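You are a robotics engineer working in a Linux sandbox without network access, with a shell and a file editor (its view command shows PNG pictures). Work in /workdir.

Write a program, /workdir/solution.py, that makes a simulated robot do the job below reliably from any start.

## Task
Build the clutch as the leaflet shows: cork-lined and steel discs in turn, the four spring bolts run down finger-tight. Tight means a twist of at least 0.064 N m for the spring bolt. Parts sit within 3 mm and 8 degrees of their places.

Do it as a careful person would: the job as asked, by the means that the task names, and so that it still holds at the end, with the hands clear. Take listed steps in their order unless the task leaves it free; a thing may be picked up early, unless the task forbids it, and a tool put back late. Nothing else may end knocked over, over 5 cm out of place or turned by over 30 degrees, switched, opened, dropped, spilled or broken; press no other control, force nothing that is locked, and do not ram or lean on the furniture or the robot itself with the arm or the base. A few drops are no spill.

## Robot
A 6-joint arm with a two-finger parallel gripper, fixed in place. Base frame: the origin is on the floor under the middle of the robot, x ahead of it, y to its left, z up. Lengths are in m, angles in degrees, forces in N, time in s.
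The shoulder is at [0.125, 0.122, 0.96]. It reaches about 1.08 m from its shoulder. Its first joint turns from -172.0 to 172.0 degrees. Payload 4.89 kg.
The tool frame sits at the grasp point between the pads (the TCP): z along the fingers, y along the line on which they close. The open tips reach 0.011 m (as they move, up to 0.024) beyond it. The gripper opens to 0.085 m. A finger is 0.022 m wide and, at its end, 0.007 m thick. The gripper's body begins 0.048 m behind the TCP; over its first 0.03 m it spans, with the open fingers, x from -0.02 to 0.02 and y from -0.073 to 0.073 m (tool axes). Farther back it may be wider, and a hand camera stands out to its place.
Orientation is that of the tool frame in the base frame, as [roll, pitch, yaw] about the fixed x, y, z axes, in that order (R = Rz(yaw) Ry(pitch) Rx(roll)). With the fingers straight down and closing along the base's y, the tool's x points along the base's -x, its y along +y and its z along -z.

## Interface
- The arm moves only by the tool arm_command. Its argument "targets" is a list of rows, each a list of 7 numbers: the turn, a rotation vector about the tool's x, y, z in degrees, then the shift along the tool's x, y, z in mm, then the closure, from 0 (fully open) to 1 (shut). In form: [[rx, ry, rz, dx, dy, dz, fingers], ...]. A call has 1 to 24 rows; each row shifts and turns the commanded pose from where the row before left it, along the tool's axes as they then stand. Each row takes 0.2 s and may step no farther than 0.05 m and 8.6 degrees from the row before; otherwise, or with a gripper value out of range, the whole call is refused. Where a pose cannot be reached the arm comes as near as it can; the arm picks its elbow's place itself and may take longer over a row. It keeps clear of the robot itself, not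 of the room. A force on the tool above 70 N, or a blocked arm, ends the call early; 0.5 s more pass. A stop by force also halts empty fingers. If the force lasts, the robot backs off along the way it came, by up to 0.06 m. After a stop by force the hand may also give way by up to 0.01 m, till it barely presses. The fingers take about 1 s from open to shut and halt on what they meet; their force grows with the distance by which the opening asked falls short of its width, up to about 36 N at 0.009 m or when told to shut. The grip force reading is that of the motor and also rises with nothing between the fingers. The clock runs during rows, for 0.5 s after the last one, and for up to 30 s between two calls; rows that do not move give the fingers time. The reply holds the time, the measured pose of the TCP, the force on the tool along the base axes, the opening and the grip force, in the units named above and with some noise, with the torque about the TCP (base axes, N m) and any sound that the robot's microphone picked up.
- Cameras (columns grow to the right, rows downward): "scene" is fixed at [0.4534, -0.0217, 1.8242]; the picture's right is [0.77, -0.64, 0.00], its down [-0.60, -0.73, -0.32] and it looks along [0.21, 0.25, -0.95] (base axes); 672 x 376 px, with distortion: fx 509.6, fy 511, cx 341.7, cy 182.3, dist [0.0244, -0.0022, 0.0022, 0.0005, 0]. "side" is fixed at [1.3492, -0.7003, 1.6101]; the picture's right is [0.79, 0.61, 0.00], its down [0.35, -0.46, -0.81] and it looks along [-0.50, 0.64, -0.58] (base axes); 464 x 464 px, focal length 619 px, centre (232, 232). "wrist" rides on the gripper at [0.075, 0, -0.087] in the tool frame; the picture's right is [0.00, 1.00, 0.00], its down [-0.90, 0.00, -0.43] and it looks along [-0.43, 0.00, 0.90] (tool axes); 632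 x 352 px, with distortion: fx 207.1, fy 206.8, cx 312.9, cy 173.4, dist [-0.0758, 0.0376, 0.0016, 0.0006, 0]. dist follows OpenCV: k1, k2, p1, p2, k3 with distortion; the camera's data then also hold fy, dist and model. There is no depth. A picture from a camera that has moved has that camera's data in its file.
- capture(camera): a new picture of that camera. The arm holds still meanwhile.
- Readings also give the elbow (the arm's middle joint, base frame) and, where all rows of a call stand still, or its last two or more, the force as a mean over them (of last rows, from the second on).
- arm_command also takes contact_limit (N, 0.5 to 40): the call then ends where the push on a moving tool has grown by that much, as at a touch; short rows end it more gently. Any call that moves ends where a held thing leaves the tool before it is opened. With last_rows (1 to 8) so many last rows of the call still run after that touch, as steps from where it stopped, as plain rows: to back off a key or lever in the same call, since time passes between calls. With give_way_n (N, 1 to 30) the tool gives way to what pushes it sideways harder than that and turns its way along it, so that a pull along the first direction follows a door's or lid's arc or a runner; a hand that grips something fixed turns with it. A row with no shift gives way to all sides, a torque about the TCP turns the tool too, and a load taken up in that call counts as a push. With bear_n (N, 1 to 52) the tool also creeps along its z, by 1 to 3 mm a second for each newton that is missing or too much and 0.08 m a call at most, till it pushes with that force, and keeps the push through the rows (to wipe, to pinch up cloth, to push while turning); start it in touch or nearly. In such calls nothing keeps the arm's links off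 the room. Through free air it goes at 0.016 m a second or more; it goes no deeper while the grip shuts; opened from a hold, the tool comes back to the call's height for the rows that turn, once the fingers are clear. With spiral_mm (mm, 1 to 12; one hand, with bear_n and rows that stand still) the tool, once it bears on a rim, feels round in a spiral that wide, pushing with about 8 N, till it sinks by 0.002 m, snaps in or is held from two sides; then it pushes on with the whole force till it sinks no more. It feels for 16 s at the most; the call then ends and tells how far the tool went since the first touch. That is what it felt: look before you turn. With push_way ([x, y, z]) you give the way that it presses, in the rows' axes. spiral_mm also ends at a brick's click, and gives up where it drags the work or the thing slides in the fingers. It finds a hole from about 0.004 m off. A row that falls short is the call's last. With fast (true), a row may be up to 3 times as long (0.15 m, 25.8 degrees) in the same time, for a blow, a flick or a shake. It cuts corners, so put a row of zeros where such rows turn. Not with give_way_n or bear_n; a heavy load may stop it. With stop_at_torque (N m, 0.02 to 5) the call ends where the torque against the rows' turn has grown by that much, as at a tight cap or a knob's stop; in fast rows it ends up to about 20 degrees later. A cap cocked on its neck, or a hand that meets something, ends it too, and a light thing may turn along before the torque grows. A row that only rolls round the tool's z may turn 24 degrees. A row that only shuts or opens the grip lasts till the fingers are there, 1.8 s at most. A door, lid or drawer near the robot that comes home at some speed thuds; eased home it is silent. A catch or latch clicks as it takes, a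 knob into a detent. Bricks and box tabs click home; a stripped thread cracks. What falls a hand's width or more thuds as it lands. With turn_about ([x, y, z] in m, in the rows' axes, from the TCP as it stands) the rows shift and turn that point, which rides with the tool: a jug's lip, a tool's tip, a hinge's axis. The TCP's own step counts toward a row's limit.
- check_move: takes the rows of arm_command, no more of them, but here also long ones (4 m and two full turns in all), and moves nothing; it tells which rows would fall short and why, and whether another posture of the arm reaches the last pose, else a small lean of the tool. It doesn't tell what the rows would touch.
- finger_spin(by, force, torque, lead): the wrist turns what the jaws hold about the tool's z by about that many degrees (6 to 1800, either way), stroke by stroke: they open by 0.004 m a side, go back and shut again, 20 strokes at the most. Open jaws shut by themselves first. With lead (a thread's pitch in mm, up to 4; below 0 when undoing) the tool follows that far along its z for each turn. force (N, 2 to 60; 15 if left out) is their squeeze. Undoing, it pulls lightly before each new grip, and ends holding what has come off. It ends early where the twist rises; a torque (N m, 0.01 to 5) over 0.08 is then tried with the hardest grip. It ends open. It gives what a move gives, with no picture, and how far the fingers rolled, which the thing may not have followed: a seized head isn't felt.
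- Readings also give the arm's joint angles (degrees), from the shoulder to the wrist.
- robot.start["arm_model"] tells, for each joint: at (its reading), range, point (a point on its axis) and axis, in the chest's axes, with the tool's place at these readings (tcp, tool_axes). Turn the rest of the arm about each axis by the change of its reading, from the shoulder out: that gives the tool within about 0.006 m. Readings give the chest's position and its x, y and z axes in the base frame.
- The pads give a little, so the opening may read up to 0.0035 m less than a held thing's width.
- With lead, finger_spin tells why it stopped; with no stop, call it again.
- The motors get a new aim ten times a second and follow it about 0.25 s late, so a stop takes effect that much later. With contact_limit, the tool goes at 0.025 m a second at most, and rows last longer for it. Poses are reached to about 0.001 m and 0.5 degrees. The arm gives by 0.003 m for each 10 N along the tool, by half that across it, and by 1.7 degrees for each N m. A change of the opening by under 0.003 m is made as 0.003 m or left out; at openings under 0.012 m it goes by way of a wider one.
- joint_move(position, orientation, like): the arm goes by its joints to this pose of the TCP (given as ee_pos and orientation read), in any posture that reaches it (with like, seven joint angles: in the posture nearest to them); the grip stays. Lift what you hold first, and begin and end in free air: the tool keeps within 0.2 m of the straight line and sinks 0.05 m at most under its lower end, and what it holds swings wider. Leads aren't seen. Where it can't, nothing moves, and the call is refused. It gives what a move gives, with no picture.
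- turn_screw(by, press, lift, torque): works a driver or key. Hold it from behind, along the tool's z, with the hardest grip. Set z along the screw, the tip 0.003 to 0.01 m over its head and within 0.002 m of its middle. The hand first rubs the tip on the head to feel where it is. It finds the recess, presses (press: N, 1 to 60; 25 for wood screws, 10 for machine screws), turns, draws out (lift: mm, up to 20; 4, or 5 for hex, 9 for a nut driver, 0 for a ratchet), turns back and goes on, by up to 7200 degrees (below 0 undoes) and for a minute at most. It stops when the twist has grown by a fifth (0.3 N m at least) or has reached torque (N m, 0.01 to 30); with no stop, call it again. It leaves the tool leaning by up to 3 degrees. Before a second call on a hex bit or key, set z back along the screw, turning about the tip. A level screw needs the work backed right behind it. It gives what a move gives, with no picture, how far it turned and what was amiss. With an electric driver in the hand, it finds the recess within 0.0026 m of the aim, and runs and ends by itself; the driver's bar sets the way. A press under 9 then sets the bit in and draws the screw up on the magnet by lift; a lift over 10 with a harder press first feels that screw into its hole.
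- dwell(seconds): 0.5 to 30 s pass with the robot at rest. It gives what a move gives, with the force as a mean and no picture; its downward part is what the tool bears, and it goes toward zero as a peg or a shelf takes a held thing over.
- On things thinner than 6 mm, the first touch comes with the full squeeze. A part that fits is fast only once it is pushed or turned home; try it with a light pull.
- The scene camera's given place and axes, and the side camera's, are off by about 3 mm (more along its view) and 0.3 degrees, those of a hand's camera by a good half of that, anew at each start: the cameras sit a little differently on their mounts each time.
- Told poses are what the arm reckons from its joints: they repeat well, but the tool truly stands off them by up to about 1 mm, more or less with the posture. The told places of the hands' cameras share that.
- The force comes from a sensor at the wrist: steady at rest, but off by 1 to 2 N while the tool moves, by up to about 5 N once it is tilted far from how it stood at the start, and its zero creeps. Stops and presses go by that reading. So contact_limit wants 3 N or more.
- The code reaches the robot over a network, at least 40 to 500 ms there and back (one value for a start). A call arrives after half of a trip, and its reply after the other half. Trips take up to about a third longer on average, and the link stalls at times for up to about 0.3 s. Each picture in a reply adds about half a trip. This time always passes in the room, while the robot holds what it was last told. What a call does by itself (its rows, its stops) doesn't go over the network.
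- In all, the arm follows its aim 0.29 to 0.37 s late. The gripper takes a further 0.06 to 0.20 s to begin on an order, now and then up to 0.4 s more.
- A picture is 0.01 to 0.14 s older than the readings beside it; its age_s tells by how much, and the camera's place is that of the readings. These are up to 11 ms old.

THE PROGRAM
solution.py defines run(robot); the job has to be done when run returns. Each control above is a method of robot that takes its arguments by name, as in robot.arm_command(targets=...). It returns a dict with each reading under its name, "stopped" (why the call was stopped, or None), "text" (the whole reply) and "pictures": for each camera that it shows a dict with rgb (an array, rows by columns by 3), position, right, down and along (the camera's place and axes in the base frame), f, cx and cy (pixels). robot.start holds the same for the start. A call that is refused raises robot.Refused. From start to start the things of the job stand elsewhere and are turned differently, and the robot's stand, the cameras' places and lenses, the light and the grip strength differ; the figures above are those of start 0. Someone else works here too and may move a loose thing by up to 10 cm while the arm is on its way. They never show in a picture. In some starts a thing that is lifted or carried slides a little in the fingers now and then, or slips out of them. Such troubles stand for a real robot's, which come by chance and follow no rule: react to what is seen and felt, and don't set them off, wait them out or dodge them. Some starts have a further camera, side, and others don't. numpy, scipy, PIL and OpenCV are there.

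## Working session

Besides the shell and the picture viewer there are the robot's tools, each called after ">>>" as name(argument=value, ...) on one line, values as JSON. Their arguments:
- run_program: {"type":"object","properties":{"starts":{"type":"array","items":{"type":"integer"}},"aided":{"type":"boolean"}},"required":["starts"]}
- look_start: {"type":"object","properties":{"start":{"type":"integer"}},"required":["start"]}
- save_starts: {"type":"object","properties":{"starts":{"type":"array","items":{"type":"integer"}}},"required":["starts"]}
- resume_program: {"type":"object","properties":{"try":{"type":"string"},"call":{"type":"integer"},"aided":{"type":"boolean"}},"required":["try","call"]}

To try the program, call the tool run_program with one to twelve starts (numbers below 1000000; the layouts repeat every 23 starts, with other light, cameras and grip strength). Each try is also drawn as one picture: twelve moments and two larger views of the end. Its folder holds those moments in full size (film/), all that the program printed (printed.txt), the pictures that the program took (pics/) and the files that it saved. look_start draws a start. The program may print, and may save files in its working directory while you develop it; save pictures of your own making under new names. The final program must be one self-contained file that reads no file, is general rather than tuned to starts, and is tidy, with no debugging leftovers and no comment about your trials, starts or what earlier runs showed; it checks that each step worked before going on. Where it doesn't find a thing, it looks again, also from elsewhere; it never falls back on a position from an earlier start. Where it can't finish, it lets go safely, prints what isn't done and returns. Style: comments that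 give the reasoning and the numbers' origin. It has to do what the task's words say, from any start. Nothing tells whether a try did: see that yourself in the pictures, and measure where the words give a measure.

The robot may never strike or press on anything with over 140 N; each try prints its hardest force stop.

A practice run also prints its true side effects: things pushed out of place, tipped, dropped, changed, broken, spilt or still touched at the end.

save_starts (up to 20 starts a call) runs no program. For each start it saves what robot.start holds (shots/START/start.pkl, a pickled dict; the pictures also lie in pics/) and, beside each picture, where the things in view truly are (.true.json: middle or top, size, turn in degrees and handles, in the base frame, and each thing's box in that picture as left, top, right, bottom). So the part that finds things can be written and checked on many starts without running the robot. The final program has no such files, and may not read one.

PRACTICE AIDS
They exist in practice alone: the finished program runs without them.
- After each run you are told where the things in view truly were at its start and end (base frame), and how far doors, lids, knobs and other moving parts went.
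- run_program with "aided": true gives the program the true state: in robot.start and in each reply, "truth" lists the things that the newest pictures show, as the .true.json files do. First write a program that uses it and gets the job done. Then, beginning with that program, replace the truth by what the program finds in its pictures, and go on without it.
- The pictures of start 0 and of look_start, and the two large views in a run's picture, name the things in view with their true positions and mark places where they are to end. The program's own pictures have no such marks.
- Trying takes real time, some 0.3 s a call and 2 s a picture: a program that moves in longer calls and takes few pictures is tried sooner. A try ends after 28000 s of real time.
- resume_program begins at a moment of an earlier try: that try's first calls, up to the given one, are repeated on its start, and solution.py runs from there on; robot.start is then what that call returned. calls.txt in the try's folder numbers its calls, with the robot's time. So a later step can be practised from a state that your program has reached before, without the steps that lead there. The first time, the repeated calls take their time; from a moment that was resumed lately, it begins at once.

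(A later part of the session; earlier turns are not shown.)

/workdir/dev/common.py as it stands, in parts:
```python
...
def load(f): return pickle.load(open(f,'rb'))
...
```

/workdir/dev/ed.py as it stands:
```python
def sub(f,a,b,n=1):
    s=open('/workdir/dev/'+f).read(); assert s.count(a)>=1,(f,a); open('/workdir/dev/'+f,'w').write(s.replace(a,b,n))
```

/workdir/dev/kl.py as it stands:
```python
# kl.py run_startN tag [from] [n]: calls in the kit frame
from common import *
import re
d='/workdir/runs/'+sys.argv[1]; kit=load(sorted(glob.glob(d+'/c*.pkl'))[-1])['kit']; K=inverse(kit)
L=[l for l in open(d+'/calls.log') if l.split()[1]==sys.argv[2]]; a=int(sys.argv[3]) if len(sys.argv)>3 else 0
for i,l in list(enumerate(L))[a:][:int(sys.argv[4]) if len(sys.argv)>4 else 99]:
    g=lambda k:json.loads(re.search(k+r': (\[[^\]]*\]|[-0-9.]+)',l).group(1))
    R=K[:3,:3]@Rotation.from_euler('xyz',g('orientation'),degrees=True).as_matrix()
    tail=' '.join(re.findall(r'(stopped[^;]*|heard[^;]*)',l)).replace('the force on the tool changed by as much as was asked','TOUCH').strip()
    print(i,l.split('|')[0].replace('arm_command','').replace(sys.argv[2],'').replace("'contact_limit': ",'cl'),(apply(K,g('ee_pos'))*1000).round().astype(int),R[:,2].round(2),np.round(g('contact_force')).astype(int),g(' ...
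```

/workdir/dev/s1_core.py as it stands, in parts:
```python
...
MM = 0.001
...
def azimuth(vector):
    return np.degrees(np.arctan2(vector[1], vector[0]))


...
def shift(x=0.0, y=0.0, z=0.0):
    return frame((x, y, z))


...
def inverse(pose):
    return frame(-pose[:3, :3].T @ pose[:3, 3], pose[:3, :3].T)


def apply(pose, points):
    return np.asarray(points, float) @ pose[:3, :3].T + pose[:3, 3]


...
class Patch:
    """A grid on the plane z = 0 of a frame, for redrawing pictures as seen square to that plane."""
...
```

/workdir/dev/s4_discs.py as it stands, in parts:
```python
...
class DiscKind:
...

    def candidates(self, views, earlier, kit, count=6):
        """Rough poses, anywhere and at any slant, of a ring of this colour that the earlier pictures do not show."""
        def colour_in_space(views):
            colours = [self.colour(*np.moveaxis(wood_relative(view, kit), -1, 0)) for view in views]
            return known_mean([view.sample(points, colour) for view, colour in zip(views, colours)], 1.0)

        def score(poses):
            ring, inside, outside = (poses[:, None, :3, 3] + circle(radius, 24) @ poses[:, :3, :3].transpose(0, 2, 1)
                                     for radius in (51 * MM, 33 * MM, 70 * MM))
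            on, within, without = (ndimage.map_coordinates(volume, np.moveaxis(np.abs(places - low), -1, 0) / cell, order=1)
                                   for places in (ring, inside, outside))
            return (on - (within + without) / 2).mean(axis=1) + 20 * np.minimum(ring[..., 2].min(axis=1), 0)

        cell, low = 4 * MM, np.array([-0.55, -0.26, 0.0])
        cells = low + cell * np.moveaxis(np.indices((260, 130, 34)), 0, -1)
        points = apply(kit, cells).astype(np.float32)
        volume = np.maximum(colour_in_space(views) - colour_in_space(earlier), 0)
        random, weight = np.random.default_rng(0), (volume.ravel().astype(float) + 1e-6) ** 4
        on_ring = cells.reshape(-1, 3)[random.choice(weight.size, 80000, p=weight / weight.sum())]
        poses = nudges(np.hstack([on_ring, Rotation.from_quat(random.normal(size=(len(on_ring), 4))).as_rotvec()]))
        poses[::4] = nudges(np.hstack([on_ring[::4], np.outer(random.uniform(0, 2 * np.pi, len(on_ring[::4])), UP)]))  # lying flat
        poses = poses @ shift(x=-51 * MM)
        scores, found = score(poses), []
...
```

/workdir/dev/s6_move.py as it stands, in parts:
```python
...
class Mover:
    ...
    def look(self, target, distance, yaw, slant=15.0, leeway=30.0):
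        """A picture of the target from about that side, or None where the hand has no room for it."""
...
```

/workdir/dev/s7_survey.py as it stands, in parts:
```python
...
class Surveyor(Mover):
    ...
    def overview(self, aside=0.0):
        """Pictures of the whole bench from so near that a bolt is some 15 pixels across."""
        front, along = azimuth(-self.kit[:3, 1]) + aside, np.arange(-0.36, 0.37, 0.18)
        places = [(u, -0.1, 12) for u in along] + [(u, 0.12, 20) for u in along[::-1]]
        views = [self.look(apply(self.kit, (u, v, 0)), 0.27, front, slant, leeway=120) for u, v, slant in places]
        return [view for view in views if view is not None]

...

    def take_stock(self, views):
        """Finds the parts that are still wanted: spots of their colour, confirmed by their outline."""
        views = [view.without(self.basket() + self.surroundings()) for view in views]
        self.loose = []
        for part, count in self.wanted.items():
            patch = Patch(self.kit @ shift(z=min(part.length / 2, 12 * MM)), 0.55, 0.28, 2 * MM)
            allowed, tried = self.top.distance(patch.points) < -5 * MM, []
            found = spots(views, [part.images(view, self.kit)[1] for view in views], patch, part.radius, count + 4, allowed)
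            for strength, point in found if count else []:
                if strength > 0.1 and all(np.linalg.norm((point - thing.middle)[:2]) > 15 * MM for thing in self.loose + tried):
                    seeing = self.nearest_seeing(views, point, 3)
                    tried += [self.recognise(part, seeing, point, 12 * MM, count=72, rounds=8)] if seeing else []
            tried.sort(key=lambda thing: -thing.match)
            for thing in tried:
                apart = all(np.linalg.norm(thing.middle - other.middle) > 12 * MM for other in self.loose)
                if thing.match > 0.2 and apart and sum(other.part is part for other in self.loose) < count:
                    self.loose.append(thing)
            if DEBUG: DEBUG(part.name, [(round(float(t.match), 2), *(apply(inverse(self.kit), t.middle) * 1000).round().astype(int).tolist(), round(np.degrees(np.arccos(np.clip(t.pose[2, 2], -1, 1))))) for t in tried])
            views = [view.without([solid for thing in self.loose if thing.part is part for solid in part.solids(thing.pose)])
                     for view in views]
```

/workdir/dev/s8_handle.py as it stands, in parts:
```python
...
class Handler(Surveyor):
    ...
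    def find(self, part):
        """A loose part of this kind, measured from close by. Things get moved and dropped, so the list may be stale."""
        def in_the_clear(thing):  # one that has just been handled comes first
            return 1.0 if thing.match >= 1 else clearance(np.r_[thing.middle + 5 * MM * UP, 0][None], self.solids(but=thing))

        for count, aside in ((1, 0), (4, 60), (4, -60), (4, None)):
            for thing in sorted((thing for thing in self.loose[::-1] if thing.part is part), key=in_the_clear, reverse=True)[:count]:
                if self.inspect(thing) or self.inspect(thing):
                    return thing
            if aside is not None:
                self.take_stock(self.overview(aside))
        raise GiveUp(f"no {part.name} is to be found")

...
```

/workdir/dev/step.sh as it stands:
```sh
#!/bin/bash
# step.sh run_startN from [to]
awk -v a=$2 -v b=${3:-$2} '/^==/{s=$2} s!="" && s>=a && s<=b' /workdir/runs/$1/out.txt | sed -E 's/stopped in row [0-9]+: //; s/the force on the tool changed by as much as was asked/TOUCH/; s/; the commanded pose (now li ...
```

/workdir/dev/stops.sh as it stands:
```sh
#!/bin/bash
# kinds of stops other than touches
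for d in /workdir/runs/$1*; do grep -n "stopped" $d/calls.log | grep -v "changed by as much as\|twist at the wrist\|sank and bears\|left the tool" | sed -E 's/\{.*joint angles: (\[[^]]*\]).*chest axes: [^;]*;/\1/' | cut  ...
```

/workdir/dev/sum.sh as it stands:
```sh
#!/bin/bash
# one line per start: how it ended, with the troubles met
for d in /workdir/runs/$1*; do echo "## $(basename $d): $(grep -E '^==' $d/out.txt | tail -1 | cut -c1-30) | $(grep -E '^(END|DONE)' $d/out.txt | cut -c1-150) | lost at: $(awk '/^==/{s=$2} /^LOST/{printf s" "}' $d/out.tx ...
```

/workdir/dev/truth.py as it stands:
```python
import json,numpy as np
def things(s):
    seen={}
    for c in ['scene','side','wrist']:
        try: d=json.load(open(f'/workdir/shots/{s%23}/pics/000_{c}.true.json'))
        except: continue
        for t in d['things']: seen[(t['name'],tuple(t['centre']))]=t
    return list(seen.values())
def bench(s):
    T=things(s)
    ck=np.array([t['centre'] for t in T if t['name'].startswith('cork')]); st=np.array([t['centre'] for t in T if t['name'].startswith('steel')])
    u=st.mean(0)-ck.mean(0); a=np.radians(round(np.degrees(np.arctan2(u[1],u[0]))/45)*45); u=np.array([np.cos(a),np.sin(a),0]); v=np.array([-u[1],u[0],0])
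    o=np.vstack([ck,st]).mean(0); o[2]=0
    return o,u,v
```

>>> run_program(starts=[54,55,56,57,58,59,60,61,62,63,64,65], aided=true)

```text
start 54: the program ran to its end; ended at 2083 s after 727 calls; force stops 0; side effects: none; picture: runs/044_start54/film.png
truly, at the start (base frame, m): cork-lined disc middle [0.286, 0.569, 0.819], turned 45.0 degrees; steel disc middle [0.393, 0.463, 0.818], turned 135.0 degrees; cork-lined disc middle [0.308, 0.548, 0.819], turned 45.0 degrees; steel disc middle [0.414, 0.442, 0.818], turned 135.0 degrees; cork-lined disc middle [0.329, 0.527, 0.819], turned 45.0 degrees; steel disc middle [0.435, 0.421, 0.818], turned 135.0 degrees; cork-lined disc middle [0.35, 0.506, 0.819], turned 45.0 degrees; steel disc middle [0.456, 0.4, 0.818], turned -45.0 degrees; cork-lined disc middle [0.371, 0.484, 0.819], turned 45.0 degrees; push piece middle [0.665, 0.012, 0.765], turned 100.0 degrees; release bearing middle [0.813, -0.022, 0.754], turned -38.0 degrees; pressure plate middle [0.764, 0.151, 0.76], turned 37.0 degrees; clutch spring middle [0.719, 0.054, 0.763], turned 174.0 degrees; clutch spring middle [0.822, 0.285, 0.763], turned -43.0 degrees; clutch spring middle [0.737, 0.366, 0.763], turned 152.0 degrees; clutch spring middle [0.907, 0.033, 0.763], turned 94.0 degrees
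truly, at the end (base frame, m):

start 55: the program ran to its end; ended at 2307 s after 824 calls; force stops 0; side effects: none; picture: runs/044_start55/film.png
truly, at the start (base frame, m): cork-lined disc middle [0.357, 0.569, 0.819], turned 45.0 degrees; steel disc middle [0.463, 0.463, 0.818], turned 135.0 degrees; cork-lined disc middle [0.378, 0.548, 0.819], turned 45.0 degrees; steel disc middle [0.484, 0.442, 0.818], turned 135.0 degrees; cork-lined disc middle [0.4, 0.527, 0.819], turned 45.0 degrees; steel disc middle [0.506, 0.421, 0.818], turned 135.0 degrees; cork-lined disc middle [0.421, 0.506, 0.819], turned 45.0 degrees; steel disc middle [0.527, 0.4, 0.818], turned -45.0 degrees; cork-lined disc middle [0.442, 0.484, 0.819], turned 45.0 degrees; push piece middle [0.661, 0.101, 0.765], turned -119.0 degrees; release bearing middle [0.739, 0.123, 0.754], turned 23.0 degrees; pressure plate middle [0.827, 0.184, 0.76], turned -45.0 degrees; clutch spring middle [0.74, 0.393, 0.763], turned 157.0 degrees; clutch spring middle [0.691, 0.148, 0.763], turned -175.0 degrees; clutch spring middle [0.791, 0.377, 0.763], turned 167.0 degrees; clutch spring middle [1.042, 0.133, 0.763], turned 99.0 degrees
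truly, at the end (base frame, m):

start 56: the program ran to its end; ended at 2412 s after 804 calls; force stops 0; side effects: none; picture: runs/044_start56/film.png
truly, at the start (base frame, m): cork-lined disc middle [0.357, 0.569, 0.819], turned 45.0 degrees; steel disc middle [0.463, 0.463, 0.818], turned 135.0 degrees; cork-lined disc middle [0.378, 0.548, 0.819], turned 45.0 degrees; steel disc middle [0.484, 0.442, 0.818], turned 135.0 degrees; cork-lined disc middle [0.4, 0.527, 0.819], turned 45.0 degrees; steel disc middle [0.506, 0.421, 0.818], turned 135.0 degrees; cork-lined disc middle [0.421, 0.506, 0.819], turned 45.0 degrees; steel disc middle [0.527, 0.4, 0.818], turned -45.0 degrees; cork-lined disc middle [0.442, 0.484, 0.819], turned 45.0 degrees; push piece middle [0.813, 0.071, 0.765], turned 110.0 degrees; release bearing middle [0.805, -0.071, 0.754], turned 116.0 degrees; pressure plate middle [0.776, 0.217, 0.76], turned -146.0 degrees; clutch spring middle [0.528, 0.262, 0.763], turned 58.0 degrees; clutch spring middle [0.555, 0.176, 0.763], turned 105.0 degrees; clutch spring middle [0.606, 0.178, 0.763], turned 141.0 degrees; clutch spring middle [0.714, 0.141, 0.763], turned -165.0 degrees
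truly, at the end (base frame, m):

start 57: the program ran to its end; ended at 694 s after 344 calls; force stops 0; side effects: none; picture: runs/044_start57/film.png
truly, at the start (base frame, m): cork-lined disc middle [0.357, 0.499, 0.819], turned 45.0 degrees; steel disc middle [0.463, 0.392, 0.818], turned 135.0 degrees; cork-lined disc middle [0.378, 0.477, 0.819], turned 45.0 degrees; steel disc middle [0.484, 0.371, 0.818], turned 135.0 degrees; cork-lined disc middle [0.4, 0.456, 0.819], turned 45.0 degrees; steel disc middle [0.506, 0.35, 0.818], turned 135.0 degrees; cork-lined disc middle [0.421, 0.435, 0.819], turned 45.0 degrees; steel disc middle [0.527, 0.329, 0.818], turned -45.0 degrees; cork-lined disc middle [0.442, 0.414, 0.819], turned 45.0 degrees; push piece middle [0.737, 0.286, 0.76], turned 159.0 degrees; release bearing middle [0.926, -0.094, 0.754], turned 51.0 degrees; pressure plate middle [0.821, 0.164, 0.76], turned -124.0 degrees; clutch spring middle [0.881, 0.054, 0.763], turned 141.0 degrees; clutch spring middle [1.045, 0.034, 0.763], turned -71.0 degrees; clutch spring middle [0.793, 0.029, 0.763], turned -129.0 degrees; clutch spring middle [0.839, 0.005, 0.763], turned 9.0 degrees
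truly, at the end (base frame, m): cork-lined disc middle [0.647, 0.237, 0.786], turned 90.0 degrees; steel disc middle [0.647, 0.237, 0.804], turned 105.0 degrees; cork-lined disc middle [0.647, 0.236, 0.791], turned 90.0 degrees; steel disc middle [0.647, 0.237, 0.799], turned 105.0 degrees; cork-lined disc middle [0.647, 0.237, 0.796], turned 90.0 degrees; steel disc middle [0.648, 0.237, 0.793], turned 105.0 degrees; cork-lined disc middle [0.647, 0.236, 0.801], turned 90.0 degrees; steel disc middle [0.647, 0.237, 0.788], turned 105.0 degrees; cork-lined disc middle [0.731, 0.803, 0.752], turned -112.0 degrees; push piece middle [0.737, 0.286, 0.76], turned 159.0 degrees; release bearing middle [0.926, -0.094, 0.754], turned 51.0 degrees; pressure plate middle [0.821, 0.164, 0.76], turned -124.0 degrees; clutch spring middle [0.881, 0.054, 0.763], turned 141.0 degrees; clutch spring middle [1.045, 0.034, 0.763], turned -71.0 degrees; clutch spring middle [0.793, 0.029, 0.763], turned -129.0 degrees; clutch spring middle [0.839, 0.005, 0.763], turned 9.0 degrees

start 58: the program ran to its end; ended at 2136 s after 769 calls; force stops 0; side effects: none; picture: runs/044_start58/film.png
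truly, at the start (base frame, m): cork-lined disc middle [0.357, 0.428, 0.819], turned 45.0 degrees; steel disc middle [0.463, 0.322, 0.818], turned 135.0 degrees; cork-lined disc middle [0.378, 0.407, 0.819], turned 45.0 degrees; steel disc middle [0.484, 0.3, 0.818], turned 135.0 degrees; cork-lined disc middle [0.4, 0.385, 0.819], turned 45.0 degrees; steel disc middle [0.506, 0.279, 0.818], turned 135.0 degrees; cork-lined disc middle [0.421, 0.364, 0.819], turned 45.0 degrees; steel disc middle [0.527, 0.258, 0.818], turned -45.0 degrees; cork-lined disc middle [0.442, 0.343, 0.819], turned 45.0 degrees; push piece middle [0.73, 0.248, 0.765], turned 51.0 degrees; release bearing middle [0.553, 0.232, 0.754], turned 1.0 degrees; pressure plate middle [0.815, 0.07, 0.76], turned 67.0 degrees; clutch spring middle [0.538, 0.078, 0.763], turned -14.0 degrees; clutch spring middle [0.949, 0.06, 0.763], turned -111.0 degrees; clutch spring middle [0.7, 0.293, 0.763], turned -143.0 degrees; clutch spring middle [0.726, -0.097, 0.763], turned -160.0 degrees
truly, at the end (base frame, m):

start 59: the program ran to its end; ended at 2129 s after 766 calls; force stops 0; side effects: none; picture: runs/044_start59/film.png
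truly, at the start (base frame, m): cork-lined disc middle [0.357, 0.569, 0.819], turned 45.0 degrees; steel disc middle [0.463, 0.463, 0.818], turned 135.0 degrees; cork-lined disc middle [0.378, 0.548, 0.819], turned 45.0 degrees; steel disc middle [0.484, 0.442, 0.818], turned 135.0 degrees; cork-lined disc middle [0.4, 0.527, 0.819], turned 45.0 degrees; steel disc middle [0.506, 0.421, 0.818], turned 135.0 degrees; cork-lined disc middle [0.421, 0.506, 0.819], turned 45.0 degrees; steel disc middle [0.527, 0.4, 0.818], turned -45.0 degrees; cork-lined disc middle [0.442, 0.484, 0.819], turned 45.0 degrees; push piece middle [0.928, -0.003, 0.765], turned 116.0 degrees; release bearing middle [0.51, 0.261, 0.754], turned 15.0 degrees; pressure plate middle [0.81, 0.226, 0.76], turned -101.0 degrees; clutch spring middle [0.571, 0.119, 0.763], turned 128.0 degrees; clutch spring middle [0.532, 0.342, 0.763], turned -160.0 degrees; clutch spring middle [0.553, 0.224, 0.763], turned -50.0 degrees; clutch spring middle [0.762, 0.03, 0.763], turned -124.0 degrees
truly, at the end (base frame, m):

start 60: the program ran to its end; ended at 2049 s after 753 calls; force stops 0; side effects: none; picture: runs/044_start60/film.png
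truly, at the start (base frame, m): cork-lined disc middle [0.357, 0.499, 0.819], turned 45.0 degrees; steel disc middle [0.463, 0.392, 0.818], turned 135.0 degrees; cork-lined disc middle [0.378, 0.477, 0.819], turned 45.0 degrees; steel disc middle [0.484, 0.371, 0.818], turned 135.0 degrees; cork-lined disc middle [0.4, 0.456, 0.819], turned 45.0 degrees; steel disc middle [0.506, 0.35, 0.818], turned 135.0 degrees; cork-lined disc middle [0.421, 0.435, 0.819], turned 45.0 degrees; steel disc middle [0.527, 0.329, 0.818], turned -45.0 degrees; cork-lined disc middle [0.442, 0.414, 0.819], turned 45.0 degrees; push piece middle [0.751, 0.257, 0.765], turned 136.0 degrees; release bearing middle [0.769, 0.126, 0.754], turned 25.0 degrees; pressure plate middle [0.972, 0.143, 0.76], turned 153.0 degrees; clutch spring middle [0.951, -0.024, 0.763], turned -103.0 degrees; clutch spring middle [0.487, 0.198, 0.763], turned 102.0 degrees; clutch spring middle [0.929, -0.065, 0.763], turned -128.0 degrees; clutch spring middle [0.576, 0.109, 0.763], turned -131.0 degrees
truly, at the end (base frame, m):

start 61: the program ran to its end; ended at 2293 s after 749 calls; force stops 0; side effects: none; picture: runs/044_start61/film.png
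truly, at the start (base frame, m): cork-lined disc middle [0.392, 0.605, 0.819], turned 45.0 degrees; steel disc middle [0.499, 0.498, 0.818], turned 135.0 degrees; cork-lined disc middle [0.414, 0.583, 0.819], turned 45.0 degrees; steel disc middle [0.52, 0.477, 0.818], turned 135.0 degrees; cork-lined disc middle [0.435, 0.562, 0.819], turned 45.0 degrees; steel disc middle [0.541, 0.456, 0.818], turned 135.0 degrees; cork-lined disc middle [0.456, 0.541, 0.819], turned 45.0 degrees; steel disc middle [0.562, 0.435, 0.818], turned -45.0 degrees; cork-lined disc middle [0.477, 0.52, 0.819], turned 45.0 degrees; push piece middle [0.679, 0.19, 0.765], turned 42.0 degrees; release bearing middle [0.801, 0.084, 0.754], turned -172.0 degrees; pressure plate middle [0.849, 0.248, 0.76], turned -49.0 degrees; clutch spring middle [0.594, 0.242, 0.763], turned -104.0 degrees; clutch spring middle [0.919, 0.173, 0.763], turned 142.0 degrees; clutch spring middle [1.021, 0.067, 0.763], turned -13.0 degrees; clutch spring middle [0.757, 0.454, 0.763], turned -20.0 degrees
truly, at the end (base frame, m): cork-lined disc middle [0.682, 0.343, 0.786], turned 90.0 degrees; steel disc middle [0.682, 0.343, 0.804], turned 105.0 degrees; cork-lined disc middle [0.682, 0.343, 0.791], turned 90.0 degrees; steel disc middle [0.682, 0.342, 0.799], turned 105.0 degrees; cork-lined disc middle [0.682, 0.343, 0.796], turned 90.0 degrees; steel disc middle [0.682, 0.343, 0.793], turned 104.0 degrees; cork-lined disc middle [0.682, 0.342, 0.801], turned 90.0 degrees; steel disc middle [0.683, 0.342, 0.788], turned 104.0 degrees; cork-lined disc middle [0.682, 0.343, 0.806], turned 90.0 degrees; push piece middle [0.682, 0.343, 0.805], turned 45.0 degrees; release bearing middle [0.682, 0.343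, 0.813], turned -172.0 degrees; pressure plate middle [0.682, 0.343, 0.818], turned -45.0 degrees; clutch spring middle [0.682, 0.372, 0.826], turned -88.0 degrees; clutch spring middle [0.682, 0.315, 0.826], turned 171.0 degrees; clutch spring middle [0.71, 0.343, 0.826], turned 137.0 degrees; clutch spring middle [0.654, 0.343, 0.826], turned -96.0 degrees

start 62: the program ran to its end; ended at 2339 s after 915 calls; force stops 0; side effects: none; picture: runs/044_start62/film.png
truly, at the start (base frame, m): cork-lined disc middle [0.357, 0.499, 0.819], turned 45.0 degrees; steel disc middle [0.463, 0.392, 0.818], turned 135.0 degrees; cork-lined disc middle [0.378, 0.477, 0.819], turned 45.0 degrees; steel disc middle [0.484, 0.371, 0.818], turned 135.0 degrees; cork-lined disc middle [0.4, 0.456, 0.819], turned 45.0 degrees; steel disc middle [0.506, 0.35, 0.818], turned 135.0 degrees; cork-lined disc middle [0.421, 0.435, 0.819], turned 45.0 degrees; steel disc middle [0.527, 0.329, 0.818], turned -45.0 degrees; cork-lined disc middle [0.442, 0.414, 0.819], turned 45.0 degrees; push piece middle [1.068, 0.096, 0.765], turned -125.0 degrees; release bearing middle [0.772, 0.308, 0.754], turned 119.0 degrees; pressure plate middle [0.845, 0.123, 0.76], turned 35.0 degrees; clutch spring middle [0.849, -0.175, 0.763], turned -102.0 degrees; clutch spring middle [0.918, -0.105, 0.763], turned -46.0 degrees; clutch spring middle [0.479, 0.223, 0.763], turned -134.0 degrees; clutch spring middle [0.993, 0.116, 0.763], turned -48.0 degrees
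truly, at the end (base frame, m):

start 63: the program ran to its end; ended at 2177 s after 781 calls; force stops 0; side effects: none; picture: runs/044_start63/film.png
truly, at the start (base frame, m): cork-lined disc middle [0.322, 0.463, 0.819], turned 45.0 degrees; steel disc middle [0.428, 0.357, 0.818], turned 135.0 degrees; cork-lined disc middle [0.343, 0.442, 0.819], turned 45.0 degrees; steel disc middle [0.449, 0.336, 0.818], turned 135.0 degrees; cork-lined disc middle [0.364, 0.421, 0.819], turned 45.0 degrees; steel disc middle [0.47, 0.315, 0.818], turned 135.0 degrees; cork-lined disc middle [0.385, 0.4, 0.819], turned 45.0 degrees; steel disc middle [0.491, 0.294, 0.818], turned -45.0 degrees; cork-lined disc middle [0.407, 0.378, 0.819], turned 45.0 degrees; push piece middle [0.664, 0.331, 0.765], turned -97.0 degrees; release bearing middle [0.671, -0.083, 0.754], turned -68.0 degrees; pressure plate middle [0.785, 0.045, 0.76], turned 48.0 degrees; clutch spring middle [0.659, -0.03, 0.763], turned 92.0 degrees; clutch spring middle [0.934, 0.079, 0.763], turned -21.0 degrees; clutch spring middle [0.721, 0.131, 0.763], turned -108.0 degrees; clutch spring middle [0.497, 0.134, 0.763], turned 74.0 degrees
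truly, at the end (base frame, m): cork-lined disc middle [0.612, 0.201, 0.786], turned 45.0 degrees; steel disc middle [0.611, 0.202, 0.804], turned 105.0 degrees; cork-lined disc middle [0.611, 0.201, 0.791], turned 45.0 degrees; steel disc middle [0.612, 0.201, 0.799], turned 105.0 degrees; cork-lined disc middle [0.612, 0.201, 0.796], turned 45.0 degrees; steel disc middle [0.611, 0.202, 0.793], turned 105.0 degrees; cork-lined disc middle [0.611, 0.201, 0.801], turned 45.0 degrees; steel disc middle [0.611, 0.201, 0.788], turned 104.0 degrees; cork-lined disc middle [0.611, 0.202, 0.806], turned 45.0 degrees; push piece middle [0.611, 0.202, 0.805], turned -110.0 degrees; release bearing middle [0.612, 0.202, 0.813], turned -53.0 degrees; pressure plate middle [0.611, 0.202, 0.818], turned 45.0 degrees; clutch spring middle [0.64, 0.202, 0.826], turned 47.0 degrees; clutch spring middle [0.584, 0.201, 0.826], turned -66.0 degrees; clutch spring middle [0.612, 0.174, 0.826], turned -78.0 degrees; clutch spring middle [0.612, 0.229, 0.826], turned 105.0 degrees

start 64: the program ran to its end; ended at 2235 s after 756 calls; force stops 0; side effects: none; picture: runs/044_start64/film.png
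truly, at the start (base frame, m): cork-lined disc middle [0.357, 0.64, 0.819], turned 45.0 degrees; steel disc middle [0.463, 0.534, 0.818], turned 135.0 degrees; cork-lined disc middle [0.378, 0.619, 0.819], turned 45.0 degrees; steel disc middle [0.484, 0.513, 0.818], turned 135.0 degrees; cork-lined disc middle [0.4, 0.598, 0.819], turned 45.0 degrees; steel disc middle [0.506, 0.491, 0.818], turned 135.0 degrees; cork-lined disc middle [0.421, 0.576, 0.819], turned 45.0 degrees; steel disc middle [0.527, 0.47, 0.818], turned -45.0 degrees; cork-lined disc middle [0.442, 0.555, 0.819], turned 45.0 degrees; push piece middle [0.642, 0.259, 0.765], turned 61.0 degrees; release bearing middle [0.463, 0.398, 0.754], turned -21.0 degrees; pressure plate middle [0.821, 0.257, 0.76], turned -96.0 degrees; clutch spring middle [0.548, 0.269, 0.763], turned -165.0 degrees; clutch spring middle [0.935, 0.297, 0.763], turned 58.0 degrees; clutch spring middle [0.734, 0.093, 0.763], turned 64.0 degrees; clutch spring middle [0.605, 0.229, 0.763], turned -83.0 degrees
truly, at the end (base frame, m): cork-lined disc middle [0.647, 0.378, 0.786], turned 90.0 degrees; steel disc middle [0.647, 0.379, 0.804], turned 105.0 degrees; cork-lined disc middle [0.647, 0.378, 0.791], turned 90.0 degrees; steel disc middle [0.647, 0.378, 0.799], turned 105.0 degrees; cork-lined disc middle [0.647, 0.378, 0.796], turned 90.0 degrees; steel disc middle [0.647, 0.378, 0.793], turned 106.0 degrees; cork-lined disc middle [0.647, 0.378, 0.801], turned 90.0 degrees; steel disc middle [0.647, 0.378, 0.788], turned 104.0 degrees; cork-lined disc middle [0.647, 0.378, 0.806], turned 91.0 degrees; push piece middle [0.647, 0.378, 0.805], turned 49.0 degrees; release bearing middle [0.647, 0.378, 0.814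], turned -63.0 degrees; pressure plate middle [0.648, 0.379, 0.818], turned -45.0 degrees; clutch spring middle [0.674, 0.378, 0.826], turned 120.0 degrees; clutch spring middle [0.619, 0.378, 0.826], turned 43.0 degrees; clutch spring middle [0.646, 0.406, 0.826], turned 109.0 degrees; clutch spring middle [0.646, 0.351, 0.826], turned -68.0 degrees

start 65: the program ran to its end; ended at 2212 s after 787 calls; force stops 0; side effects: none; picture: runs/044_start65/film.png
truly, at the start (base frame, m): cork-lined disc middle [0.392, 0.463, 0.819], turned 45.0 degrees; steel disc middle [0.499, 0.357, 0.818], turned 135.0 degrees; cork-lined disc middle [0.414, 0.442, 0.819], turned 45.0 degrees; steel disc middle [0.52, 0.336, 0.818], turned 135.0 degrees; cork-lined disc middle [0.435, 0.421, 0.819], turned 45.0 degrees; steel disc middle [0.541, 0.315, 0.818], turned 135.0 degrees; cork-lined disc middle [0.456, 0.4, 0.819], turned 45.0 degrees; steel disc middle [0.562, 0.294, 0.818], turned -45.0 degrees; cork-lined disc middle [0.477, 0.378, 0.819], turned 45.0 degrees; push piece middle [1.05, 0.062, 0.765], turned 96.0 degrees; release bearing middle [0.598, 0.082, 0.754], turned -101.0 degrees; pressure plate middle [0.857, 0.101, 0.76], turned -20.0 degrees; clutch spring middle [0.74, 0.307, 0.763], turned -66.0 degrees; clutch spring middle [0.48, 0.187, 0.763], turned 47.0 degrees; clutch spring middle [0.735, -0.065, 0.763], turned 12.0 degrees; clutch spring middle [0.556, 0.127, 0.763], turned -44.0 degrees
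truly, at the end (base frame, m):
```

```bash
cd /workdir/dev; ./sum.sh 044; sed -i 's/twist at the wrist"/twist at the wrist\\|sank and bears\\|left the tool"/' stops.sh; ./stops.sh 044 3 | cut -c1-200 | head -20; grep -c BALKED ../runs/044*/out.txt | grep -v ":0"
```

```text
## 044_start54: == 19 spring bolt 4 136 1799 8 | DONE 2083 95 | lost at:  press 3 shuffle 0 spiral 1
## 044_start55: == 19 spring bolt 4 149 1988 9 | DONE 2306 103 | lost at:  press 2 shuffle 0 spiral 3
## 044_start56: == 19 spring bolt 4 147 2104 9 | DONE 2411 100 | lost at:  press 4 shuffle 1 spiral 4
## 044_start57: == 8 disc 9 of the pack (cork- | END GiveUp('a cork-lined disc has gone astray and is not to be found')  | lost at: 4 8  press 4 shuffle 0 spiral 0
## 044_start58: == 19 spring bolt 4 141 1806 8 | DONE 2136 96 | lost at:  press 2 shuffle 0 spiral 2
## 044_start59: == 19 spring bolt 4 140 1785 8 | DONE 2129 98 | lost at: 3  press 3 shuffle 0 spiral 5
## 044_start60: == 19 spring bolt 4 136 1753 8 | DONE 2048 89 | lost at:  press 3 shuffle 0 spiral 3
## 044_start61: == 19 spring bolt 4 136 1995 8 | DONE 2292 92 | lost at:  press 4 shuffle 0 spiral 3
## 044_start62: == 19 spring bolt 4 192 2050 1 | DONE 2338 132 | lost at: 0 16 17  press 2 shuffle 0 spiral 1
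## 044_start63: == 19 spring bolt 4 149 1886 9 | DONE 2176 97 | lost at: 17  press 3 shuffle 0 spiral 3
## 044_start64: == 19 spring bolt 4 144 1888 9 | DONE 2235 102 | lost at:  press 2 shuffle 0 spiral 2
## 044_start65: == 19 spring bolt 4 153 1910 1 | DONE 2212 106 | lost at:  press 3 shuffle 0 spiral 1
```

```bash
cd /workdir/dev; ./step.sh 044_start57 8 8 150 | head -20; python3 kl.py 044_start57 s8 3 10 | cut -c1-150; cat > t_x.py <<'E'
from common import *
d='/workdir/runs/044_start57'; p=load(sorted(glob.glob(d+'/c*.pkl'))[-1]); K=inverse(p['kit'])
print(apply(K,(0.731,0.803,0.752)),apply(K,(0.06,0,.96)),np.hypot(.731-.06,.803)); S=load(d+'/state8.pkl'); print(K@S['top'][0],S['top'][1:], (K@S['leaflet'])[:3,3])
E
python3 t_x.py
```

```text
== 8 disc 9 of the pack (cork-lined disc) 61 564 57
rack 0 0.31 [ 0.4 -0.1 -0.6 0. -0. -0.5]
take True -1.0 0.0032 [-0.5 0.9 0.2]
LOST
 ring [0.02 0.1 0.06 0. 0. ]
 ring [0.02 0.05 0.08 0. 0. ]
see False
 T [ 1. -0.1 51.7] 0 135
rack 0 -0.03 [ 2.1 5. 3.5 2.3 -1.5 10.1]
stray [0.12 0.12 0.03 0.11 0.06]
stray [ 0.01 -0. ]
stray [0.09 0.07 0.06 0.06]
END GiveUp('a cork-lined disc has gone astray and is not to be found') 
3 578.6   {} rows 14  [-269  -20  173] [-0. -0. -1.] [ 0 -1  1] 0.0165 
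4 579.7   {} rows 2  [-270  -20  173] [-0. -0. -1.] [ 0 -1  0] 0.0165 
5 580.9   {} rows 2  [-270  -20  174] [ 0.  0. -1.] [ 0 -1  0] 0.0165 
6 583.0   {cl4} rows 6  [-270  -20  138] [ 0.  0. -1.] [-1 -1  1] 0.0165 
7 584.6   {} rows 1  [-270  -20  138] [ 0.  0. -1.] [ 0 -1  1] 0.0032 
8 587.2   {cl15} rows 5  [-270  -20  182] [ 0.  0. -1.] [-1 -2  0] 0.0 stopped in row 5: the held thing left the tool
9 589.1   {cl15} rows 3  [-270  -20  213] [ 0.  0. -1.] [-1 -1  0] 0.0 
10 591.3   {} rows 1  [-270  -20  213] [ 0.  0. -1.] [-1 -1 -1] 0.0853 
11 593.9   {} rows 9  [  0  53 116] [ 0.   -0.23 -0.97] [0 0 0] 0.0853 
12 598.2   {} rows 15  [-19  -1 142] [-0.2  -0.   -0.98] [ 0 -1  0] 0.0853 
[-0.3412  0.4597  0.0027] [-0.2464 -0.5824  0.2107] 1.0464463674742248
[[ 1.    -0.     0.    -0.116]
 [-0.     1.     0.     0.152]
 [ 0.     0.     1.    -1.   ]
 [ 0.     0.     0.     1.   ]] (np.float64(0.5840000000000001), np.float64(0.348), 2) [-0.0265  0.2024  0.    ]
```

View /workdir/runs/044_start57/film.png

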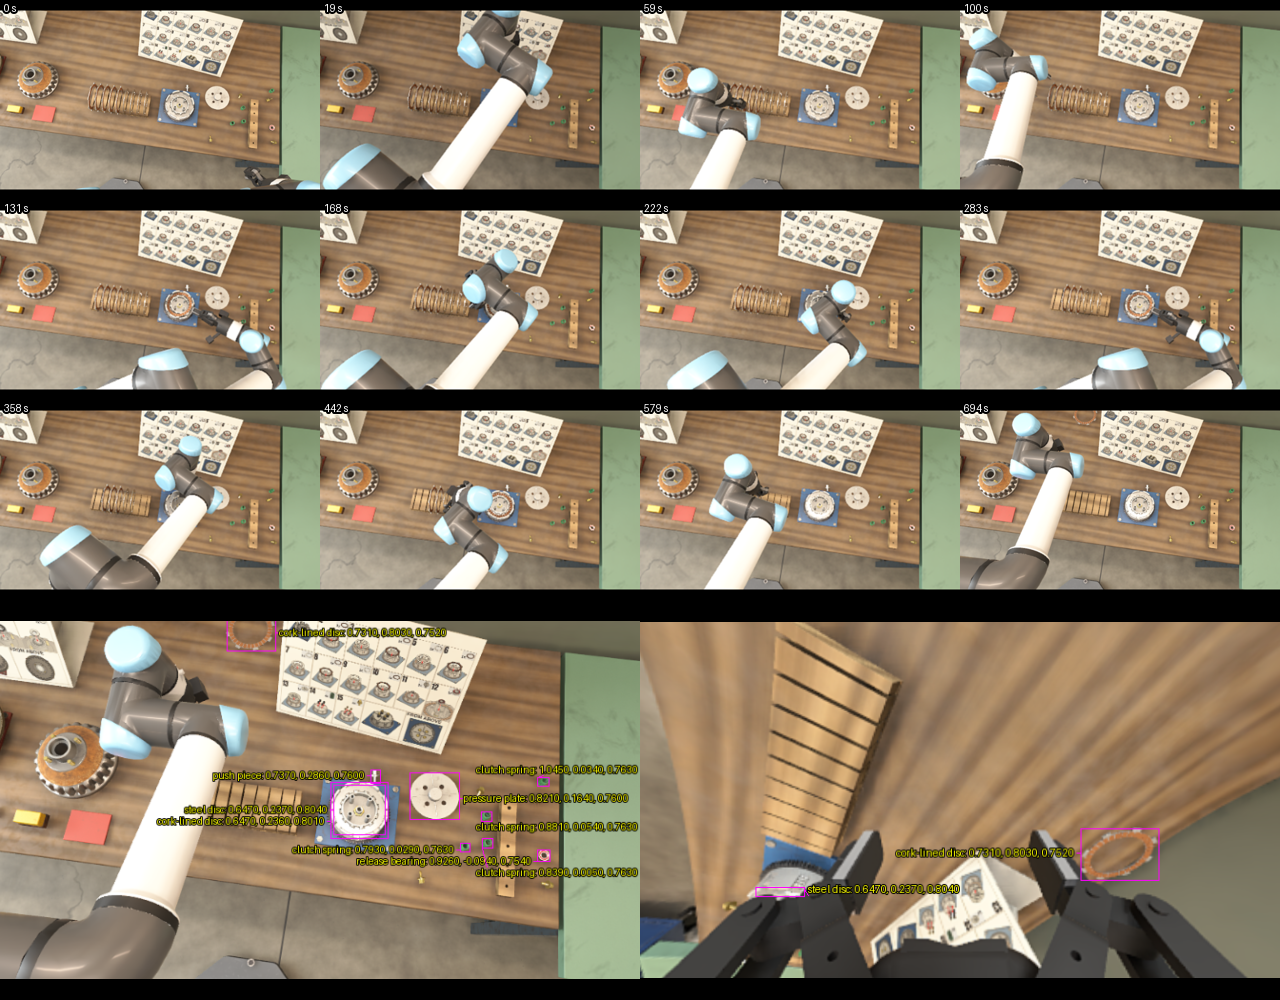

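```bash
cd /workdir/dev; python3 - <<'E'
from ed import sub
sub('s7_survey.py','''        """Pictures of the whole bench from so near that a bolt is some 15 pixels across."""
        front, along = azimuth(-self.kit[:3, 1]) + aside, np.arange(-0.36, 0.37, 0.18)
        places = [(u, -0.1, 12) for u in along] + [(u, 0.12, 20) for u in along[::-1]]
        views = [self.look(apply(self.kit, (u, v, 0)), 0.27, front, slant, leeway=120) for u, v, slant in places]
''','''        """Pictures of the bench from so near that a bolt is some 15 pixels across.

        A renewed search, from aside, takes in the far corners beside the leaflet too, where only what has rolled gets to.
        """
        front, along = azimuth(-self.kit[:3, 1]) + aside, np.arange(-0.36, 0.37, 0.18)
        places = [(u, -0.1, 12) for u in along] + [(u, 0.12, 20) for u in along[::-1]]
        places += [(u, v, 40) for u in (-0.36, 0.33) for v in (0.28, 0.38) if aside]
        views = [self.look(apply(self.kit, (u, v, 0)), 0.27, front, slant, leeway=120) for u, v, slant in places]
''')
sub('s7_survey.py','''    def take_stock(self, views):
''','''    def take_stock(self, views, far=False):
''')
sub('s7_survey.py','''            patch = Patch(self.kit @ shift(z=min(part.length / 2, 12 * MM)), 0.55, 0.28, 2 * MM)
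''','''            patch = Patch(self.kit @ shift(0, 0.12 * far, min(part.length / 2, 12 * MM)), 0.55, 0.28 + 0.12 * far, 2 * MM)
''')
sub('s8_handle.py',"self.take_stock(self.overview(aside))","self.take_stock(self.overview(aside), far=aside != 0)")
sub('s4_discs.py',"np.indices((260, 130, 34))","np.indices((260, 196, 34))")
sub('s4_discs.py',"def candidates(self, views, earlier, kit, count=6)","def candidates(self, views, earlier, kit, count=8)")
E
./build.sh x_base.py x_all.py; python3 calls.py ../runs/044_start57
```

```text
2167 ../solution.py
0 ['49']; 1 ['78']; 2 ['115']; 3 ['145']; 4 ['165']; 5 ['203']; 6 ['221']; 7 ['240']; 8 ['258']; 
```

>>> resume_program(try="044_start57", call=258, aided=true)

```text
start 57: the program ran to its end; ended at 736 s after 104 calls; force stops 0; side effects: cl disc8 on the floor; picture: runs/045_start57/film.png
truly, at the start (base frame, m): cork-lined disc middle [0.357, 0.499, 0.819], turned 45.0 degrees; steel disc middle [0.463, 0.392, 0.818], turned 135.0 degrees; cork-lined disc middle [0.378, 0.477, 0.819], turned 45.0 degrees; steel disc middle [0.484, 0.371, 0.818], turned 135.0 degrees; cork-lined disc middle [0.4, 0.456, 0.819], turned 45.0 degrees; steel disc middle [0.506, 0.35, 0.818], turned 135.0 degrees; cork-lined disc middle [0.421, 0.435, 0.819], turned 45.0 degrees; steel disc middle [0.527, 0.329, 0.818], turned -45.0 degrees; cork-lined disc middle [0.442, 0.414, 0.819], turned 45.0 degrees; push piece middle [0.737, 0.286, 0.76], turned 159.0 degrees; release bearing middle [0.926, -0.094, 0.754], turned 51.0 degrees; pressure plate middle [0.821, 0.164, 0.76], turned -124.0 degrees; clutch spring middle [0.881, 0.054, 0.763], turned 141.0 degrees; clutch spring middle [1.045, 0.034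, 0.763], turned -71.0 degrees; clutch spring middle [0.793, 0.029, 0.763], turned -129.0 degrees; clutch spring middle [0.839, 0.005, 0.763], turned 9.0 degrees
truly, at the end (base frame, m): cork-lined disc middle [0.647, 0.237, 0.786], turned 90.0 degrees; steel disc middle [0.647, 0.237, 0.804], turned 105.0 degrees; cork-lined disc middle [0.647, 0.236, 0.791], turned 90.0 degrees; steel disc middle [0.647, 0.237, 0.799], turned 105.0 degrees; cork-lined disc middle [0.647, 0.237, 0.796], turned 90.0 degrees; steel disc middle [0.648, 0.237, 0.793], turned 105.0 degrees; cork-lined disc middle [0.647, 0.236, 0.801], turned 90.0 degrees; steel disc middle [0.647, 0.237, 0.788], turned 105.0 degrees; cork-lined disc middle [0.799, 0.668, 0.002], turned 18.0 degrees; push piece middle [0.737, 0.286, 0.76], turned 159.0 degrees; release bearing middle [0.926, -0.094, 0.754], turned 51.0 degrees; pressure plate middle [0.821, 0.164, 0.76], turned -124.0 degrees; clutch spring middle [0.881, 0.054, 0.763], turned 141.0 degrees; clutch spring middle [1.045, 0.034, 0.763], turned -71.0 degrees; clutch spring middle [0.793, 0.029, 0.763], turned -129.0 degrees; clutch spring middle [0.839, 0.005, 0.763], turned 9.0 degrees
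  return fnb._ureduce(a, func=_nanmedian, keepdims=keepdims,
```

```bash
cd /workdir/dev; ./sum.sh 045; ./step.sh 045_start57 8 8 150 | head -30
```

```text
## 045_start57: == 8 disc 9 of the pack (cork- | END GiveUp('a cork-lined disc has gone astray and is not to be found')  | lost at: 8  press 0 shuffle 0 spiral 0
== 8 disc 9 of the pack (cork-lined disc) 0 564 1
rack 0 0.31 [ 0.1 0.1 -0.7 -0.1 0. 0.3]
take True -1.0 0.0032 [-0. 0.2 -0.1]
LOST
 ring [0.02 0.06 0.05 0. 0. ]
 ring [0.03 0.04 0.06 0. 0. ]
see False
 T [ 1. -0.1 51.7] 0 135
rack 0 -0.03 [ 1.3 3.3 2.5 -0.6 -0.2 22.9]
stray [ 0. -0.01 0.1 0.06]
stray [0.3 0.29 0.37 0.27 0.42 0.3 0.27]
 close -0.05 [-534.9 84.8 108.3] 16
stray [0.04 0.01 0.06 0.09 0.04 0.04]
END GiveUp('a cork-lined disc has gone astray and is not to be found') 
```

```bash
cd /workdir/dev; grep -n -A14 "^def wood_relative" s*.py | cut -d- -f3- ; grep -n -A8 "^def known_mean" s*.py | cut -d- -f3-; grep -n "RACK_" s3_fixtures.py | head -4; python3 kl.py 045_start57 s8 6 4 | cut -c1-150; grep -n heard ../runs/045_start57/calls.log ../runs/044_start57/calls.log | sed -E 's/\{.*chest axes: [^;]*;//' | cut -c1-160 | head
```

```text
s2_kit.py:34:def wood_relative(view, kit):
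    """Yellowness, blueness and brightness less those of the bench's wood, which takes out the camera's colour cast."""
    image = np.dstack([feature(view.rgb) for feature in (yellowness, blueness, brightness)])
    bench = view.sample(Patch(kit, 0.45, 0.19, 10 * MM).points, image).reshape(-1, 3)
    return image - np.nanmedian(bench, axis=0)


def ramp(values, low, high):
    return np.clip((values - low) / (high - low), 0, 1)


def green(yellow, blue, light):
    return ramp(yellow, 0.25, 0.8)


s2_kit.py:69:def known_mean(layers, damping=0.5):
    """The mean of the layers' known values, drawn toward zero where few are known."""
    return np.nansum(layers, axis=0) / (np.isfinite(layers).sum(axis=0) + damping)


def soft_disc(x, y, radius, blur):
    return np.clip((radius - np.hypot(x, y)) / blur + 0.5, 0, 1)


39:RACK_HALF, RACK_TOP, RACK_PITCH, RACK_CENTRE = (140 * MM, 50 * MM), 38 * MM, 30 * MM, 68.5 * MM
51:    arc = np.column_stack([0 * angles, 52 * MM * np.sin(angles), RACK_CENTRE + 52 * MM * np.cos(angles)])
53:        patch, combs = Patch(kit @ turn(UP, yaw), 0.6, 0.6, RACK_PITCH / 10), []
6 584.6   {cl15} rows 5  [-269  -20  182] [-0.01 -0.   -1.  ] [ 0 -1  0] 0.0 stopped in row 5: the held thing left the tool
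7 586.5   {cl15} rows 2  [-269  -20  213] [-0.01 -0.   -1.  ] [-1 -1  0] 0.0 heard: thud
8 588.7   {} rows 1  [-269  -20  213] [-0.01 -0.   -1.  ] [ 0 -1  0] 0.0853 
9 591.3   {} rows 9  [  0  53 116] [ 0.   -0.24 -0.97] [0 0 0] 0.0853 
../runs/045_start57/calls.log:8:586.5 s8 arm_command  heard: thud
```

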